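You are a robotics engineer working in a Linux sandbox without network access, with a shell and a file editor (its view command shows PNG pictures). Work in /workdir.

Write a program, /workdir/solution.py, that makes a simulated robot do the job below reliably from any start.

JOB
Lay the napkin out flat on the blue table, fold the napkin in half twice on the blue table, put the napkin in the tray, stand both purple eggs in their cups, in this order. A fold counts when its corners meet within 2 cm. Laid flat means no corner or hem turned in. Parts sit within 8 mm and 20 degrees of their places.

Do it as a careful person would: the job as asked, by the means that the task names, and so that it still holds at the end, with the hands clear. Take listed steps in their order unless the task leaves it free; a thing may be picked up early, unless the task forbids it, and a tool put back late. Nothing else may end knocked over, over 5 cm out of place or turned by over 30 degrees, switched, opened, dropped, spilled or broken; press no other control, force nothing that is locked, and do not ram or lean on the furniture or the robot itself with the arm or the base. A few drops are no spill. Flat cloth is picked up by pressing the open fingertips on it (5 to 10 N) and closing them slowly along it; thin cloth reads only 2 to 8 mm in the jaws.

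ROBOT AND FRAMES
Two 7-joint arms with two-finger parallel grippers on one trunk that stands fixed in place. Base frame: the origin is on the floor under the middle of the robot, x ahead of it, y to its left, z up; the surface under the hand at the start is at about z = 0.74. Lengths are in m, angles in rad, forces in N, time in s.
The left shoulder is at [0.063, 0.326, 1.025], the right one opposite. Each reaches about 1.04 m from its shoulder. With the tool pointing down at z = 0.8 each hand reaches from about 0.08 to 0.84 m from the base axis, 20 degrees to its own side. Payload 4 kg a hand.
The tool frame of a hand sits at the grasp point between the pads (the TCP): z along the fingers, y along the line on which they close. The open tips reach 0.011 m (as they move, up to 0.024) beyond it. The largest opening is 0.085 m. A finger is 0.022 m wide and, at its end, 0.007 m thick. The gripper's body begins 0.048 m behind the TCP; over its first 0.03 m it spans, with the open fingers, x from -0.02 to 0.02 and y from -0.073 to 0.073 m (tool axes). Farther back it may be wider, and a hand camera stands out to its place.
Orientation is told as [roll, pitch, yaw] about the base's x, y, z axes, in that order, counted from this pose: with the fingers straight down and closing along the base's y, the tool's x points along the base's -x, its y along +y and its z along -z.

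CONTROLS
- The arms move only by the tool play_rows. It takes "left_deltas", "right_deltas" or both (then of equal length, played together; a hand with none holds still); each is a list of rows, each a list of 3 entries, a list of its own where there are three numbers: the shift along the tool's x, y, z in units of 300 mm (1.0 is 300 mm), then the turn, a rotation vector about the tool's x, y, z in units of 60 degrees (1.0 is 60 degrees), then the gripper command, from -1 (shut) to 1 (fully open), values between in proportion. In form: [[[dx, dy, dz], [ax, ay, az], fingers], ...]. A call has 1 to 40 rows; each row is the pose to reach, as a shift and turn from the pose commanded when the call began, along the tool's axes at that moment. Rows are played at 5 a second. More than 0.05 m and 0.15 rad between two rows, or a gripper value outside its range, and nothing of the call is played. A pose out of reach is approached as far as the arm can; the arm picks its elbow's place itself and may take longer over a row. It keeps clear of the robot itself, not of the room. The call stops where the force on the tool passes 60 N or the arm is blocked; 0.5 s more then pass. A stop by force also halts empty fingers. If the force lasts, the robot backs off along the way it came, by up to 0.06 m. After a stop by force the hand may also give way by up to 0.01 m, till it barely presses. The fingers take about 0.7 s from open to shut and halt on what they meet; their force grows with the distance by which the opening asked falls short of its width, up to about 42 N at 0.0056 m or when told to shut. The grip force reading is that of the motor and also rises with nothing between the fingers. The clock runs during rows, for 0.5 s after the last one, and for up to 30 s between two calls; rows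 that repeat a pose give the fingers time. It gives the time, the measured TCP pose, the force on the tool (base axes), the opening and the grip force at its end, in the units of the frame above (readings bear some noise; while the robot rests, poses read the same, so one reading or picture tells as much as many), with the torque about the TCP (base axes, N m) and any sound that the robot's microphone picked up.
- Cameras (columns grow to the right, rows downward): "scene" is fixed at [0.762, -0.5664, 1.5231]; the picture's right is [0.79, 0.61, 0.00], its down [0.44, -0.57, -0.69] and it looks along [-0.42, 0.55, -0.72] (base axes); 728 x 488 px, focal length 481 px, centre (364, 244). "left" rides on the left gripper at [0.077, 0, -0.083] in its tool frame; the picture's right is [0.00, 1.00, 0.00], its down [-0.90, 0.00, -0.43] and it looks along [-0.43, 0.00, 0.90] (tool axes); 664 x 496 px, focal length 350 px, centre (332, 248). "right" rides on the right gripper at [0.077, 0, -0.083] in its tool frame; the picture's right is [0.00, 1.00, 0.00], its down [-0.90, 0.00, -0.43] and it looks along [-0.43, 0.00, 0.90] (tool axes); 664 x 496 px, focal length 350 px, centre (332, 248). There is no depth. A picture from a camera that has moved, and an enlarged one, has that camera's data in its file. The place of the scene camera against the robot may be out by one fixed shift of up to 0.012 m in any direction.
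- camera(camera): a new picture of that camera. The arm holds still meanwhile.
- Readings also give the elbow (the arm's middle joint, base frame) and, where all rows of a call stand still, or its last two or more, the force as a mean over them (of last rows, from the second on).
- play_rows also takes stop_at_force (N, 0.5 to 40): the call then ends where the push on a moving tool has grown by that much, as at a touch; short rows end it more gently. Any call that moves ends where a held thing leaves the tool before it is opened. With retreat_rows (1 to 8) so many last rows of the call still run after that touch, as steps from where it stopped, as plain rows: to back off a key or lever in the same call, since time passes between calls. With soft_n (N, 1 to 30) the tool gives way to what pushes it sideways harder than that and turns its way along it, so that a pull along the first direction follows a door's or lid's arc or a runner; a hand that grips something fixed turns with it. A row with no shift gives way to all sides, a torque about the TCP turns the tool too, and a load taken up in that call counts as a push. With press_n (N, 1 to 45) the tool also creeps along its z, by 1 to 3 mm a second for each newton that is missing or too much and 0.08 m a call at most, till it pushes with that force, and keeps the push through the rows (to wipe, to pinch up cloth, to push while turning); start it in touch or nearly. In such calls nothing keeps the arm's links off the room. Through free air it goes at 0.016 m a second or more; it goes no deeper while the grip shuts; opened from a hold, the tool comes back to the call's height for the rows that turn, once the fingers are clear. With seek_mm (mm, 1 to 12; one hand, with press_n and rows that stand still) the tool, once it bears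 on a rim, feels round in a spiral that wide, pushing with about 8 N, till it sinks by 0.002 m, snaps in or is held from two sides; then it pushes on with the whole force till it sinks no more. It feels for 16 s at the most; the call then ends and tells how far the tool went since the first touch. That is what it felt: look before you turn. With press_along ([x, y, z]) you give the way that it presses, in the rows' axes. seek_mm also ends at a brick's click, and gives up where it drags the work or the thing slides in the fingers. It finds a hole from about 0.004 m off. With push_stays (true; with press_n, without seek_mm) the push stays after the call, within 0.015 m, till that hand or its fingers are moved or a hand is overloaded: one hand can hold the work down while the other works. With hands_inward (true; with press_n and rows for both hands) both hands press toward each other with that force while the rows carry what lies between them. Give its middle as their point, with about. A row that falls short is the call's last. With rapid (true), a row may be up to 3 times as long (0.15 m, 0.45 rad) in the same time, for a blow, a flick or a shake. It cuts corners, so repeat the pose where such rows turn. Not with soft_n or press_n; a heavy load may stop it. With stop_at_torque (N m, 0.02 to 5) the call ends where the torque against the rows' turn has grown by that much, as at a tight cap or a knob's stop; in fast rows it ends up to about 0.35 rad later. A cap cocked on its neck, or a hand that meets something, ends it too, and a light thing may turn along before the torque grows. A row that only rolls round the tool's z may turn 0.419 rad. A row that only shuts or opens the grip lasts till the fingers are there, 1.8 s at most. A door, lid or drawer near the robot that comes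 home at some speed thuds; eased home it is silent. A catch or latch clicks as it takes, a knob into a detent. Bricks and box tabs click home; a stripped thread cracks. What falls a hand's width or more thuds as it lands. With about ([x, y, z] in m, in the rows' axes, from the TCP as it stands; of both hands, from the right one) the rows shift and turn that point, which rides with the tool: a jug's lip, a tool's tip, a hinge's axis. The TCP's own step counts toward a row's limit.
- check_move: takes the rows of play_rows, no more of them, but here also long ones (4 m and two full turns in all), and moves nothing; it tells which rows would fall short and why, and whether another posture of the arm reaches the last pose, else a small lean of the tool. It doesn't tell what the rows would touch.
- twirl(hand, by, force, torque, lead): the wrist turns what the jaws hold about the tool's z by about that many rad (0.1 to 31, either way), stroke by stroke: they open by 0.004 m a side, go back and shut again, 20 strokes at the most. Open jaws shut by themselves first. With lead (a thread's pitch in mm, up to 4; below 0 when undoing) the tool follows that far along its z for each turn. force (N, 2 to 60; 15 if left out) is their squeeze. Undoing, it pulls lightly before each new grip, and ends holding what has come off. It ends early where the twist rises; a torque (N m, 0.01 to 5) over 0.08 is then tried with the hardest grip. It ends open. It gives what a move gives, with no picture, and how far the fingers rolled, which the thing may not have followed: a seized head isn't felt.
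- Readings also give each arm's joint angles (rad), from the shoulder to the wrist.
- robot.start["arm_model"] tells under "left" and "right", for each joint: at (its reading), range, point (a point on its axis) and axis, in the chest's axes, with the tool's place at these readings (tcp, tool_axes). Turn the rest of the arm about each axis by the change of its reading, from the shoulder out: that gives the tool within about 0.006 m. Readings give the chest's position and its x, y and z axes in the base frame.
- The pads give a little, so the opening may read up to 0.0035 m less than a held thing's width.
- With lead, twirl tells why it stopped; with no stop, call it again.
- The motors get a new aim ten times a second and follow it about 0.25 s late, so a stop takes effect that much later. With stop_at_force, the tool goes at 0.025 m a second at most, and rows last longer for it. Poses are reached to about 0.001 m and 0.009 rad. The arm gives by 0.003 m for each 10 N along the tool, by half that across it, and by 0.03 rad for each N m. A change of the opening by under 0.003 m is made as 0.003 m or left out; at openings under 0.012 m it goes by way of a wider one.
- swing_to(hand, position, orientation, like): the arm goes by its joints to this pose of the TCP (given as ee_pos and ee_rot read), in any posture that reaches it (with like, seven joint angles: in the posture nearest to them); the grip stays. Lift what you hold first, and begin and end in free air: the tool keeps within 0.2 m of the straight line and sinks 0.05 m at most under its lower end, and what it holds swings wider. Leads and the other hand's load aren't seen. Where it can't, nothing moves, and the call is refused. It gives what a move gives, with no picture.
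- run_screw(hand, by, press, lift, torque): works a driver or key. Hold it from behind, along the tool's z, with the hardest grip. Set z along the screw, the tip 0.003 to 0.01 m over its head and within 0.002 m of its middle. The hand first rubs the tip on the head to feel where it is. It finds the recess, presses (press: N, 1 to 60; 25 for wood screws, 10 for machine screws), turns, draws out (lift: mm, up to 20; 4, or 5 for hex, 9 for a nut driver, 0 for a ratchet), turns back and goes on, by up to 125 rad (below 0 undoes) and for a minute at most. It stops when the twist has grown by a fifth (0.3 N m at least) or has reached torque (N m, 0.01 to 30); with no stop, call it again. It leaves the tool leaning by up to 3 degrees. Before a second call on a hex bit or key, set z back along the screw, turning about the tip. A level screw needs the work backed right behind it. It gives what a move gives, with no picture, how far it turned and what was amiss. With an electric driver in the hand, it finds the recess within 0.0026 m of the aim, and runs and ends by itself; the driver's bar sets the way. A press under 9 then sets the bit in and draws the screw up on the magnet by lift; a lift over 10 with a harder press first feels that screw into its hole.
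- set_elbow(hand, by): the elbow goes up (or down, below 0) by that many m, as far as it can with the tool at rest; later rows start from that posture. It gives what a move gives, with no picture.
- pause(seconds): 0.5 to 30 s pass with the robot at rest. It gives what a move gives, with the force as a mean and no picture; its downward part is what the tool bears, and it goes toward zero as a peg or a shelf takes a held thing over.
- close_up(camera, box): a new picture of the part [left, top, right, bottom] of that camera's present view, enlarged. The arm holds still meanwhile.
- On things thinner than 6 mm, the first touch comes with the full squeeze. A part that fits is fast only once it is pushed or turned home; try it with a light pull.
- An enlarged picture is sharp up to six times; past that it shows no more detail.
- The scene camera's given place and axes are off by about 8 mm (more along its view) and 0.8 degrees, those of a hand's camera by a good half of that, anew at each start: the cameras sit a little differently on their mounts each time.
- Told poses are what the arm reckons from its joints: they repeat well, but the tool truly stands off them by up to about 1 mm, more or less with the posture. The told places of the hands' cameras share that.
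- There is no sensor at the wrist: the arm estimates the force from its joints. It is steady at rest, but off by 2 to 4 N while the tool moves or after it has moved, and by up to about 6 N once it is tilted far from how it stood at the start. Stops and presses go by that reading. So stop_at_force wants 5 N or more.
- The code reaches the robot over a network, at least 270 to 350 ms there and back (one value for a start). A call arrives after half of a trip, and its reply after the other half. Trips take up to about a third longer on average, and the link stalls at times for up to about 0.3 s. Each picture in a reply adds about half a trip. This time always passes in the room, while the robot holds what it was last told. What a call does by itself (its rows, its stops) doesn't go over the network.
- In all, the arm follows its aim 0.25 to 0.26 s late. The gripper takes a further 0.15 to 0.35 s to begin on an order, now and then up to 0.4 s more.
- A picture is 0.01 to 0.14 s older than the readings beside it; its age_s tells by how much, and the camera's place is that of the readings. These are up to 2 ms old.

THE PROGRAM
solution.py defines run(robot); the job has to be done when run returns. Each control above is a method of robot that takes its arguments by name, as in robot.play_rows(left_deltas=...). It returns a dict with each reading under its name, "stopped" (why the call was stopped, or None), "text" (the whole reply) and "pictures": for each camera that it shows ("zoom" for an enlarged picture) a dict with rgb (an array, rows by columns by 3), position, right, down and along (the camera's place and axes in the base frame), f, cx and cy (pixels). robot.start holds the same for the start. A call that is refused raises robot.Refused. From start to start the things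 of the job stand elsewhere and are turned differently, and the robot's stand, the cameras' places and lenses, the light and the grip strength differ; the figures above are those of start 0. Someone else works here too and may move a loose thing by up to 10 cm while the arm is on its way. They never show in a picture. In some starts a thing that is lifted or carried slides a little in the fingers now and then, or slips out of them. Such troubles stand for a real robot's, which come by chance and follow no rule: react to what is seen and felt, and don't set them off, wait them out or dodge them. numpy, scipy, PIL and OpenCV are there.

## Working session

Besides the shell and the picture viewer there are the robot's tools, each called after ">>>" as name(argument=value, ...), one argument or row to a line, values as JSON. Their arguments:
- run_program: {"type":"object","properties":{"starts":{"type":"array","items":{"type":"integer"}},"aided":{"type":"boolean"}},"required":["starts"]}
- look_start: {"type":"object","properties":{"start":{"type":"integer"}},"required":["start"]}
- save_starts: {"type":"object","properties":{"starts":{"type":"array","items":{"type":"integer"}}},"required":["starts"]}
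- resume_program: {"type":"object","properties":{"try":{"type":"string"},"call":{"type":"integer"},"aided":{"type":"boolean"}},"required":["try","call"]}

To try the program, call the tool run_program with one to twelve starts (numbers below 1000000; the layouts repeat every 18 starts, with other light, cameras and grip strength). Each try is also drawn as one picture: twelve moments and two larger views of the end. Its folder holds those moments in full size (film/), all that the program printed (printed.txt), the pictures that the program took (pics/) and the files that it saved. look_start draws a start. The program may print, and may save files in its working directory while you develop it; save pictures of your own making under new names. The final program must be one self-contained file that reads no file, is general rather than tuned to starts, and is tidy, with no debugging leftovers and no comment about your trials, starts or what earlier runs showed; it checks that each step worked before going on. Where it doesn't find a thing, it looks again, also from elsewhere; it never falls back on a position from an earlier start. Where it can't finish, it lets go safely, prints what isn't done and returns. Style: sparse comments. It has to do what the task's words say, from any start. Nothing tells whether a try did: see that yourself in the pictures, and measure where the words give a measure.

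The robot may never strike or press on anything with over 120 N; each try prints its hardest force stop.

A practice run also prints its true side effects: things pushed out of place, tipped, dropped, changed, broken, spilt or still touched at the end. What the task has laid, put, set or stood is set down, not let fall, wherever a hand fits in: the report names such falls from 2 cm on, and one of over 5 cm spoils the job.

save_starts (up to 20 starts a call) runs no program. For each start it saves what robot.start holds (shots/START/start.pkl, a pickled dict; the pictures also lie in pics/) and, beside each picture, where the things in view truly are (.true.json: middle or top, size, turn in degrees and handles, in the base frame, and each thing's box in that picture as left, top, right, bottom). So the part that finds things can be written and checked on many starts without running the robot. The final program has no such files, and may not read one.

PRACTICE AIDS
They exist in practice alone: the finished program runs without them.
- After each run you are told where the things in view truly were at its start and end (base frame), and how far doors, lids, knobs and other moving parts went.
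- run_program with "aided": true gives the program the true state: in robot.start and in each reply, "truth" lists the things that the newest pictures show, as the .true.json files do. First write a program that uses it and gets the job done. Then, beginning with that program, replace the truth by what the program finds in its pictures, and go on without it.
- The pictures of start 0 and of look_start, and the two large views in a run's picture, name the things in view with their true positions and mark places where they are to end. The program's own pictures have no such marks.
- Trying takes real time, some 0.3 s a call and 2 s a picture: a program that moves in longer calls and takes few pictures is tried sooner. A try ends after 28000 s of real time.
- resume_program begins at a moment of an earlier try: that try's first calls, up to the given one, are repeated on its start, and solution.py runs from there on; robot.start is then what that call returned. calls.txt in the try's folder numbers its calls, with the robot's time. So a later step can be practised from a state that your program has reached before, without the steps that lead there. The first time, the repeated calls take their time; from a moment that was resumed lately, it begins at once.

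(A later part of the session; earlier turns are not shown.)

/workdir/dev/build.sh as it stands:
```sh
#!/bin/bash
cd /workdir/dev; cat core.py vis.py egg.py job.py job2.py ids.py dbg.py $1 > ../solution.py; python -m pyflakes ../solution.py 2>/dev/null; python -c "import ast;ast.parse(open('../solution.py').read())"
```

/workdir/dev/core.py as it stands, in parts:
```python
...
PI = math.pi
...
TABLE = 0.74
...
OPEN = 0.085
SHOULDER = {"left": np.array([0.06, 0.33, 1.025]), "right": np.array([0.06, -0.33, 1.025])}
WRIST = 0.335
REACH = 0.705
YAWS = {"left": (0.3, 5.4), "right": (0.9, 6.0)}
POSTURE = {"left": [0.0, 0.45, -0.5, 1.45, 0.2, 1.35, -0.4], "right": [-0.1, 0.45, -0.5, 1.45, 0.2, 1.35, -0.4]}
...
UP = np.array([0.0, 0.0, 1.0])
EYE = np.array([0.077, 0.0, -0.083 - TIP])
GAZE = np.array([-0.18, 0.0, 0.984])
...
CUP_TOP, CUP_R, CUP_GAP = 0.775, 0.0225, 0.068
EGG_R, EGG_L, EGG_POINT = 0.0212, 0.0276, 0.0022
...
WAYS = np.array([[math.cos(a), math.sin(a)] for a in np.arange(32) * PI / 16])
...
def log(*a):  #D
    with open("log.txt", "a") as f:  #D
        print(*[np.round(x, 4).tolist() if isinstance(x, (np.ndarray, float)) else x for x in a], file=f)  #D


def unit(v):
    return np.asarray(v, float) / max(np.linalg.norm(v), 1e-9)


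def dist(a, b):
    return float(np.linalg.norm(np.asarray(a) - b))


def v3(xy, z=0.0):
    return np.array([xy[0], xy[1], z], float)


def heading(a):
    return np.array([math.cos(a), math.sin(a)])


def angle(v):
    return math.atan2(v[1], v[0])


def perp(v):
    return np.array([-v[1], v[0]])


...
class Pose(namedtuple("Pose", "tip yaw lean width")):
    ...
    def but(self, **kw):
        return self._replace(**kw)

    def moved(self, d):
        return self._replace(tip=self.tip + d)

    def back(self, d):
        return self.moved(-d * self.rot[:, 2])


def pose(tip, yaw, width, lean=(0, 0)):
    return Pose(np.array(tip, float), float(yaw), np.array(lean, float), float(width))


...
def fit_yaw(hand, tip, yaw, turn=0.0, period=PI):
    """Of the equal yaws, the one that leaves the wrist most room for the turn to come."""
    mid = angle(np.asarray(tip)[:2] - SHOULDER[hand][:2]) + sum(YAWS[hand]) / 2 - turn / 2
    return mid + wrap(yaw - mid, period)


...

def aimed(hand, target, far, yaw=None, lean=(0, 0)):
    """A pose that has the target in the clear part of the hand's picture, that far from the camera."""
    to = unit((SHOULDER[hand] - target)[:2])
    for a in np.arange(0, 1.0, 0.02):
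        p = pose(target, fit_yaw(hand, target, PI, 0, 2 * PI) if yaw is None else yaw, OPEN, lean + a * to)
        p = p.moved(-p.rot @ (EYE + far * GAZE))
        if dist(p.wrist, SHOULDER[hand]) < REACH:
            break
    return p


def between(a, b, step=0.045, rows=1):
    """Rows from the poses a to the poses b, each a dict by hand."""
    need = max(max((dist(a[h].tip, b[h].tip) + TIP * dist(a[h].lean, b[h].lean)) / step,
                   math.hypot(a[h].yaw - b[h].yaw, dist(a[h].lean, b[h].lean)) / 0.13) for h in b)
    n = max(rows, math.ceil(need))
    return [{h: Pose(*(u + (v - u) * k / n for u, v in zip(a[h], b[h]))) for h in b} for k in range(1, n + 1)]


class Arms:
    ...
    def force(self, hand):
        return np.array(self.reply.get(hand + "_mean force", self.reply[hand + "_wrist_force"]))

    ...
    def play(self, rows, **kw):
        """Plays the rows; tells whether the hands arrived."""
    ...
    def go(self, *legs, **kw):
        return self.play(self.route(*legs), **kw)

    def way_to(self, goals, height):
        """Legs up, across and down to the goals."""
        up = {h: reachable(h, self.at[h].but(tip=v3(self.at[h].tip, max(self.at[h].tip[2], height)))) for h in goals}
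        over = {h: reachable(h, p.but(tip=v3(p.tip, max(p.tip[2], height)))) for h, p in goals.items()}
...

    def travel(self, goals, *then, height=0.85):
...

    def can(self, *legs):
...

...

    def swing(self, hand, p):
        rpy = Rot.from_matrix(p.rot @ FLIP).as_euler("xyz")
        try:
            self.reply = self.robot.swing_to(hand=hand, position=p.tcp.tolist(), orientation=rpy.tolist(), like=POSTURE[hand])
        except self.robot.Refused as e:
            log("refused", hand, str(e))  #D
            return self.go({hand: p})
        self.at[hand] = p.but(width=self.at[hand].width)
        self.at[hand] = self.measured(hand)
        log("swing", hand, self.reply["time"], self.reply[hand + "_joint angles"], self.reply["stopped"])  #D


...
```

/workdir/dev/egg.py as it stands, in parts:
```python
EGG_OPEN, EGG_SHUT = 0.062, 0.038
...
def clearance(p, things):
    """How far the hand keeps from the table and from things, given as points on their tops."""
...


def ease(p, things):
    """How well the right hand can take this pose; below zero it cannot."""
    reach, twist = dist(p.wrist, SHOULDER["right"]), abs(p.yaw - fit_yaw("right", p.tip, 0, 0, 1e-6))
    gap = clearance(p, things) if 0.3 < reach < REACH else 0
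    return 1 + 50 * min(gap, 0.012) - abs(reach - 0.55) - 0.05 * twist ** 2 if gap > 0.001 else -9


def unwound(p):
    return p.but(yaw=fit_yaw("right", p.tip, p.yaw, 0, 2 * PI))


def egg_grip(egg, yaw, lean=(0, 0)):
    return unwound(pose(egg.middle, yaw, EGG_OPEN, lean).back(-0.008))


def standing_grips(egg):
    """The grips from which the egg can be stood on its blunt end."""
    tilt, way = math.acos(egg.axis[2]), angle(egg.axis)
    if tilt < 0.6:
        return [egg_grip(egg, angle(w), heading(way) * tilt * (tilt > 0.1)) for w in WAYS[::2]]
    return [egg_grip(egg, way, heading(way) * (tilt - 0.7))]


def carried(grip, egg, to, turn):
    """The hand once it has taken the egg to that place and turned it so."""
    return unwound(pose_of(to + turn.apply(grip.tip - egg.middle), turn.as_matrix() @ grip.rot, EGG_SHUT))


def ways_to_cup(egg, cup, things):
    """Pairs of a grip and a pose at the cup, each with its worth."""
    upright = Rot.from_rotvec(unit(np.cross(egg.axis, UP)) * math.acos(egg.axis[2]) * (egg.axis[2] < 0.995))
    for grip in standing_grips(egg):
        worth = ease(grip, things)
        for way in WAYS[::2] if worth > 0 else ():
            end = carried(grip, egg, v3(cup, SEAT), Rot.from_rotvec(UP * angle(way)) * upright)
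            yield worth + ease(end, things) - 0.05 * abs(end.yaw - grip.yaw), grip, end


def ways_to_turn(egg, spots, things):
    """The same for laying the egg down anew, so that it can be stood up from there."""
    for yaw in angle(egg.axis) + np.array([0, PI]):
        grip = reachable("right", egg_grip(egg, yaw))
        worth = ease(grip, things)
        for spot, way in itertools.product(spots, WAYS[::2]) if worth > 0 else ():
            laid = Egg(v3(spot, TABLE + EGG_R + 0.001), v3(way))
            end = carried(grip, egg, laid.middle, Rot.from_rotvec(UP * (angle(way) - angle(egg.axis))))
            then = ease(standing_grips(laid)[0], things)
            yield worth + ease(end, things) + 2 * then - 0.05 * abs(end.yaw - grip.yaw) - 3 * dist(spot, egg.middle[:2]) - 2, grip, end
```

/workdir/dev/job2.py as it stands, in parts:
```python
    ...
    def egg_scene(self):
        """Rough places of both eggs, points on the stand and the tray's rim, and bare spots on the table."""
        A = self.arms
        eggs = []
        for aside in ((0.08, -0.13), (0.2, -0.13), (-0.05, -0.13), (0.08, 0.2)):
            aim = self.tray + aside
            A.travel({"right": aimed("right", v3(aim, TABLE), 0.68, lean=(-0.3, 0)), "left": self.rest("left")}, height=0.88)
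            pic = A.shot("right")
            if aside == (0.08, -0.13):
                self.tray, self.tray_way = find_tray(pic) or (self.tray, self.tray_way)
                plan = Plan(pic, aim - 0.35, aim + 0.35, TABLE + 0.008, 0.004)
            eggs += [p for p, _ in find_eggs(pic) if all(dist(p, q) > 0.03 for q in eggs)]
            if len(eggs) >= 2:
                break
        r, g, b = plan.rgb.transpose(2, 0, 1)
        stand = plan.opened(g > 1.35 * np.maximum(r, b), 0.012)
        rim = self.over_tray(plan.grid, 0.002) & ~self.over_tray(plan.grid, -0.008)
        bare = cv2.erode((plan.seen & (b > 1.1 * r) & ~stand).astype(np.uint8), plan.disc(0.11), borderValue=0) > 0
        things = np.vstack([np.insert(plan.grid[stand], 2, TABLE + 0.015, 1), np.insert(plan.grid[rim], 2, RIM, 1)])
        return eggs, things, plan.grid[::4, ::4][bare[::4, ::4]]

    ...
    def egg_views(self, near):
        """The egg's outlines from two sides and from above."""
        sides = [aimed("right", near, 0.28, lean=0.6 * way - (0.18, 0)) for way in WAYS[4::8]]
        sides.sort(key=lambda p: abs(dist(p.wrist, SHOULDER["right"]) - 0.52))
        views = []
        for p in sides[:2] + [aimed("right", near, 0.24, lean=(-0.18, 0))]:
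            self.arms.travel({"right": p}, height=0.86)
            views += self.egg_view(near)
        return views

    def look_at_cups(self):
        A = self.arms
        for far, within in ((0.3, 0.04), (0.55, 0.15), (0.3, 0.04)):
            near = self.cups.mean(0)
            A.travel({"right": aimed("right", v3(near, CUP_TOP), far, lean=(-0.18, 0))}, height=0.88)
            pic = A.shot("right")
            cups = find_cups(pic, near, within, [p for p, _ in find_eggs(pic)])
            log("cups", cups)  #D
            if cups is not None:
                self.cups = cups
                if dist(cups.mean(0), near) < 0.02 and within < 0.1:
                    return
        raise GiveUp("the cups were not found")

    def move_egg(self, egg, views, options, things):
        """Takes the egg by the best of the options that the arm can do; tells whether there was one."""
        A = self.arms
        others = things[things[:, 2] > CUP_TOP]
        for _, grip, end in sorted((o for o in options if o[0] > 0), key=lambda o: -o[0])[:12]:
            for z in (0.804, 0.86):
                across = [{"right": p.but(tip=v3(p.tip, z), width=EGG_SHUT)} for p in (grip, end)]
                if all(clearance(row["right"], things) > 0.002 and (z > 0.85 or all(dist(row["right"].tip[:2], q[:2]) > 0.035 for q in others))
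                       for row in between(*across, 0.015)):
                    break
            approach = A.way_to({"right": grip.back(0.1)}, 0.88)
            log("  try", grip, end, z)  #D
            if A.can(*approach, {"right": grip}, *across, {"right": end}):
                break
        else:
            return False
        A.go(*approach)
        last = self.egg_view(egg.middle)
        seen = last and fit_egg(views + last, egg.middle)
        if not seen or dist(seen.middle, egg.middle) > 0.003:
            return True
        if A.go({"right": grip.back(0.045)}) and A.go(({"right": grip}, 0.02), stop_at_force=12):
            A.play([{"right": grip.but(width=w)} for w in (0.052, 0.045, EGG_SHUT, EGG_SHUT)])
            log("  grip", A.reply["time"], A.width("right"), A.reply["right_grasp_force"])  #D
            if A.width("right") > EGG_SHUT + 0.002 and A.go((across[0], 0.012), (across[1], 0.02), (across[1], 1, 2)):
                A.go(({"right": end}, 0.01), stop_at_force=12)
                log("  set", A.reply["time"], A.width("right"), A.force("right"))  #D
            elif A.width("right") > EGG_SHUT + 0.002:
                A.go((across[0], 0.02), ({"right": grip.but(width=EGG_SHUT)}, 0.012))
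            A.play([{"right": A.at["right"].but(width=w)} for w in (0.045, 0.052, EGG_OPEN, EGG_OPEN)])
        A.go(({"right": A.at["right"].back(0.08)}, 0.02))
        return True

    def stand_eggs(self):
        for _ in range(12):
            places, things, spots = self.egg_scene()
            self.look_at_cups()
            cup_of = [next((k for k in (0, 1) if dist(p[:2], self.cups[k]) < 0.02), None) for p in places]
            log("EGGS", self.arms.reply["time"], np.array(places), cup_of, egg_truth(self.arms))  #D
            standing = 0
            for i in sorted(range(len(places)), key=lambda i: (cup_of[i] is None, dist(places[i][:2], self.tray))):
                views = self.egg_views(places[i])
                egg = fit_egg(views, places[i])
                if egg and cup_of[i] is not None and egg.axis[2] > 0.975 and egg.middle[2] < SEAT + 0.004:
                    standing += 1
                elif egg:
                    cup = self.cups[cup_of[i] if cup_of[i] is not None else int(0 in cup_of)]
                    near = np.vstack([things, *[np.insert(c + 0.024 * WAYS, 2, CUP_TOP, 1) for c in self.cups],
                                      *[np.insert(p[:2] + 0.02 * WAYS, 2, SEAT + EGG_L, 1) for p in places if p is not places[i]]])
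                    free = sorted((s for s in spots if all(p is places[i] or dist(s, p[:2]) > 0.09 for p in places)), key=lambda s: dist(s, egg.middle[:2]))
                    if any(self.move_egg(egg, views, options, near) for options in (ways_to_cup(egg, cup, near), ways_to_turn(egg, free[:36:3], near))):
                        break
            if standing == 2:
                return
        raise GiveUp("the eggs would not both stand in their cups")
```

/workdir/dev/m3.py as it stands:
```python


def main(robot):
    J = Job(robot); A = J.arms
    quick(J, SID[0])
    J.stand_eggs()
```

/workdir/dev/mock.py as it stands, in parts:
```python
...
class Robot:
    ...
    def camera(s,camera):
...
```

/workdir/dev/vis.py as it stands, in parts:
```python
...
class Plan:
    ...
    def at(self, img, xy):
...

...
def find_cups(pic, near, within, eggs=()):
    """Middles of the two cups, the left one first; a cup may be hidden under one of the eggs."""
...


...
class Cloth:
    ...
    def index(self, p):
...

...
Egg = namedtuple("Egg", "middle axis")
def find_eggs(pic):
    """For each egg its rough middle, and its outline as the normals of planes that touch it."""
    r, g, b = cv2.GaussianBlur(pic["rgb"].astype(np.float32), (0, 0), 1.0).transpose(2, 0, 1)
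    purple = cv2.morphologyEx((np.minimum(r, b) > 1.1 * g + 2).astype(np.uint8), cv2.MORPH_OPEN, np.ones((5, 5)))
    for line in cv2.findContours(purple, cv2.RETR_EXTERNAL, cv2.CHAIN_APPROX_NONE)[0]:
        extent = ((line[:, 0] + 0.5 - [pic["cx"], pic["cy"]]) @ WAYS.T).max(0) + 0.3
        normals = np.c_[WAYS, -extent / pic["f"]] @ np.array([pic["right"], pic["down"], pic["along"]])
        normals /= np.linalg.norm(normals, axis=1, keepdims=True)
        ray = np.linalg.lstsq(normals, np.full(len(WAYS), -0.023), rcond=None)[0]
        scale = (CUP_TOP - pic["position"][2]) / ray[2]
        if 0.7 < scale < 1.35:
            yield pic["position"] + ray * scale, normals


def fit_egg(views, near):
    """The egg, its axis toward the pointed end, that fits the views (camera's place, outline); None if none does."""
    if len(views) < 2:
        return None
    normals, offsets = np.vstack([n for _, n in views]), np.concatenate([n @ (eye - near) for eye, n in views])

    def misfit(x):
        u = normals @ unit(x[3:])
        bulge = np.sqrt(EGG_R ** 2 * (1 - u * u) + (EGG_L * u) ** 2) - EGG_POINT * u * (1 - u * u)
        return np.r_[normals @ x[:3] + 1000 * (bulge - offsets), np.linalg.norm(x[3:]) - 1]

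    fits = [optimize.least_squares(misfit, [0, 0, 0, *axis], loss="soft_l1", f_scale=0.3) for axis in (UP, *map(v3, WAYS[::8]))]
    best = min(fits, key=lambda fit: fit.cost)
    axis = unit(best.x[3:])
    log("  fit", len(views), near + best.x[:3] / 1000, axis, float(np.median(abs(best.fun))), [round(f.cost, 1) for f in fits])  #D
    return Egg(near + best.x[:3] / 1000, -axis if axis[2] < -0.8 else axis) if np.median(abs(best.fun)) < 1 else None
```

```bash
cd /workdir/dev; python3 - <<'E'
c=open('core.py').read()
old=c[c.index("def aimed"):c.index("def between")]
c=c.replace(old,'''def aimed(hand, target, far, yaw=None, lean=(0, 0)):
    """A pose that has the target in the clear part of the hand's picture, that far from the camera."""
    to, a = unit((SHOULDER[hand] - target)[:2]), 0
    for _ in range(50):
        p = pose(target, fit_yaw(hand, target, PI, 0, 2 * PI) if yaw is None else yaw, OPEN, lean + a * to)
        p = p.moved(-p.rot @ (EYE + far * GAZE))
        reach = dist(p.wrist, SHOULDER[hand])
        if NEAR < reach < REACH:
            break
        a += 0.02 * np.sign(reach - 0.5)
    return p


''')
c=c.replace("REACH = 0.705\n","NEAR, REACH = 0.33, 0.705\nUPPER_ARM, FOREARM = 0.42, 0.314\n")
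c=c.replace('''    def swing(self''','''    def straighten(self, hand):
        """Brings an arm that has wandered into an odd posture back into the usual one."""
        joints = self.reply[hand + "_joint angles"]
        log("  joints", hand, joints, self.reply[hand + "_elbow"])  #D
        if joints[5] < 0 or joints[1] > 1.1 or abs(joints[4]) > 1.5:
            p = self.at[hand]
            self.travel({hand: pose([0.45, p.tip[1], 1.02], fit_yaw(hand, [0.45, p.tip[1]], PI, 0, 2 * PI), OPEN)}, height=0.95)
            self.swing(hand, self.at[hand])

    def swing(self''')
open('core.py','w').write(c)
v=open('vis.py').read()
v=v.replace("yield pic[\"position\"] + ray * scale, normals","yield pic[\"position\"] + ray * scale, normals[normals[:, 2] > -0.25]")
v=v.replace(", [round(f.cost, 1) for f in fits])",")")
open('vis.py','w').write(v)
e=open('egg.py').read()
old=e[e.index("def ease"):e.index("def unwound")]
e=e.replace(old,'''def ease(p, things):
    """How well the right hand can take this pose, by its reach, its wrist's bend and twist and its room; below zero it cannot."""
    arm = p.wrist - SHOULDER["right"]
    reach = np.linalg.norm(arm)
    if not 0.29 < reach < REACH:
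        return -9
    dip = math.acos((reach ** 2 + FOREARM ** 2 - UPPER_ARM ** 2) / (2 * reach * FOREARM))
    x, y, z = Rot.from_rotvec(dip * v3(perp(unit(arm[:2])))).apply(arm / reach) @ p.rot
    bend, twist = math.acos(z), math.atan2(y, x)
    if not (0.45 < bend < 1.9 and abs(twist) < 2.45):
        return -9
    gap = clearance(p, things)
    return 2 + 50 * min(gap, 0.012) - 2 * abs(reach - 0.55) - 0.5 * (bend - 1.25) ** 2 - 0.1 * twist ** 2 if gap > 0.001 else -9


''')
old=e[e.index("def standing_grips"):e.index("def carried")]
e=e.replace(old,'''def standing_grips(egg):
    """The grips from which the egg can be stood on its blunt end."""
    tilt, way = math.acos(egg.axis[2]), angle(egg.axis)
    if tilt < 0.6:
        return [egg_grip(egg, angle(w), heading(way) * tilt * (tilt > 0.1) + (lean, 0)) for w in WAYS[::2] for lean in (0, 0.3)]
    return [egg_grip(egg, way, heading(way) * (tilt - 0.7))]


''')
old=e[e.index("def ways_to_turn"):]
e=e.replace(old,'''def ways_to_turn(egg, spots, things):
    """The same for laying the egg down anew, so that it can be stood up from there."""
    places = [Egg(v3(spot, TABLE + EGG_R + 0.001), v3(way)) for spot in spots for way in WAYS[::2]]
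    places = [(ease(standing_grips(laid)[0], things) - 3 * dist(laid.middle, egg.middle), laid) for laid in places]
    places = sorted(places, key=lambda place: -place[0])[:30]
    for yaw, lean in itertools.product(angle(egg.axis) + np.array([0, PI]), (0, 0.3, -0.3)):
        grip = egg_grip(egg, yaw, lean * unit((egg.middle - SHOULDER["right"])[:2]))
        worth = ease(grip, things) - 2 * abs(lean)
        for then, laid in places if worth > 0 else ():
            end = carried(grip, egg, laid.middle, Rot.from_rotvec(UP * (angle(laid.axis) - angle(egg.axis))))
            yield worth + ease(end, things) + 2 * then - 0.05 * abs(end.yaw - grip.yaw), grip, end
''')
e=e.replace("yield worth + ease(end, things) - 0.05 * abs(end.yaw - grip.yaw), grip, end\n\n\ndef ways_to_turn","yield worth + ease(end, things) - 0.05 * abs(end.yaw - grip.yaw), grip, end\n\n\ndef ways_to_turn")
open('egg.py','w').write(e)
j=open('job2.py').read()
old=j[j.index("        sides = [aimed"):j.index("        views = []\n        for p in sides")]
j=j.replace(old,'''        across = perp(unit((near - SHOULDER["right"])[:2]))
''').replace('''for p in sides[:2] + [aimed("right", near, 0.24, lean=(-0.18, 0))]:
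            self.arms.travel({"right": p}, height=0.86)''','''for lean in (0.5, -0.5, 0):
            self.arms.travel({"right": aimed("right", near, 0.26, lean=lean * across - (0.1, 0))}, height=0.86)''')
j=j.replace("        eggs = []\n","        A.straighten(\"right\")\n        eggs = []\n")
j=j.replace("cups = find_cups(pic, near, within, [p for p, _ in find_eggs(pic)])","eggs = [next((cup for cup in self.cups if dist(cup, p[:2]) < 0.009), p) for p, _ in find_eggs(pic)]\n            cups = find_cups(pic, near, within, eggs)")
old=j[j.index("        others = things"):j.index("        A.go(*approach)")]
j=j.replace(old,'''        others = things[things[:, 2] > CUP_TOP]
        options = [(worth - sum(dist(grip.wrist, p.wrist) < 0.02 and abs(grip.yaw - p.yaw) < 0.2 for p in self.tried) - 2 * (z > 0.85), grip, end, z)
                   for worth, grip, end in options if worth > 0 for z in (0.804, 0.86)]
        for _, grip, end, z in sorted(options, key=lambda option: -option[0])[:60]:
            across = [{"right": p.but(tip=v3(p.tip, z), width=EGG_SHUT)} for p in (grip, end)]
            path = [row["right"] for row in between(*across, 0.015)]
            if all(ease(p, things) > 0 and (z > 0.85 or all(dist(p.tip[:2], q[:2]) > 0.035 for q in others)) for p in path):
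                approach = A.way_to({"right": grip.back(0.1)}, 0.88)
                log("  try", grip.tip, grip.yaw, grip.lean, end.tip, end.yaw, end.lean, z)  #D
                if A.can(*approach, {"right": grip}, *across, {"right": end}):
                    break
        else:
            return False
        self.tried.append(grip)
''')
j=j.replace("A.play([{\"right\": A.at[\"right\"].but(width=w)} for w in (0.045, 0.052, EGG_OPEN, EGG_OPEN)])","A.play([{\"right\": A.at[\"right\"].but(width=w)} for w in [0.046] * 8 + [0.052] * 4 + [EGG_OPEN] * 3])")
j=j.replace("A.force(\"right\"))  #D","A.force(\"right\"), A.reply[\"right_joint angles\"])  #D")
j=j.replace("A.reply[\"right_grasp_force\"])  #D","A.reply[\"right_grasp_force\"], A.reply[\"right_joint angles\"])  #D")
j=j.replace("    def stand_eggs(self):\n","    def stand_eggs(self):\n        self.tried = []\n")
open('job2.py','w').write(j)
E
./build.sh m3.py; cat > /workdir/dev/el.sh <<'E'
#!/bin/bash
for r in "$@"; do echo "== $r"; grep -E "${P:-try|!|CRASH|GiveUp|fall short|EGGS|Error}" $r/log.txt | sed -E 's/([0-9]\.[0-9]{2})[0-9]+/\1/g; s/  +/ /g; s/^EGGS ([0-9.]+) \[\[.*\]\] /EGGS \1 /; s/, /,/g' | cut -c1-170 | head -${N:-14}; done
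E
chmod +x el.sh
```

```text
(no output)
```

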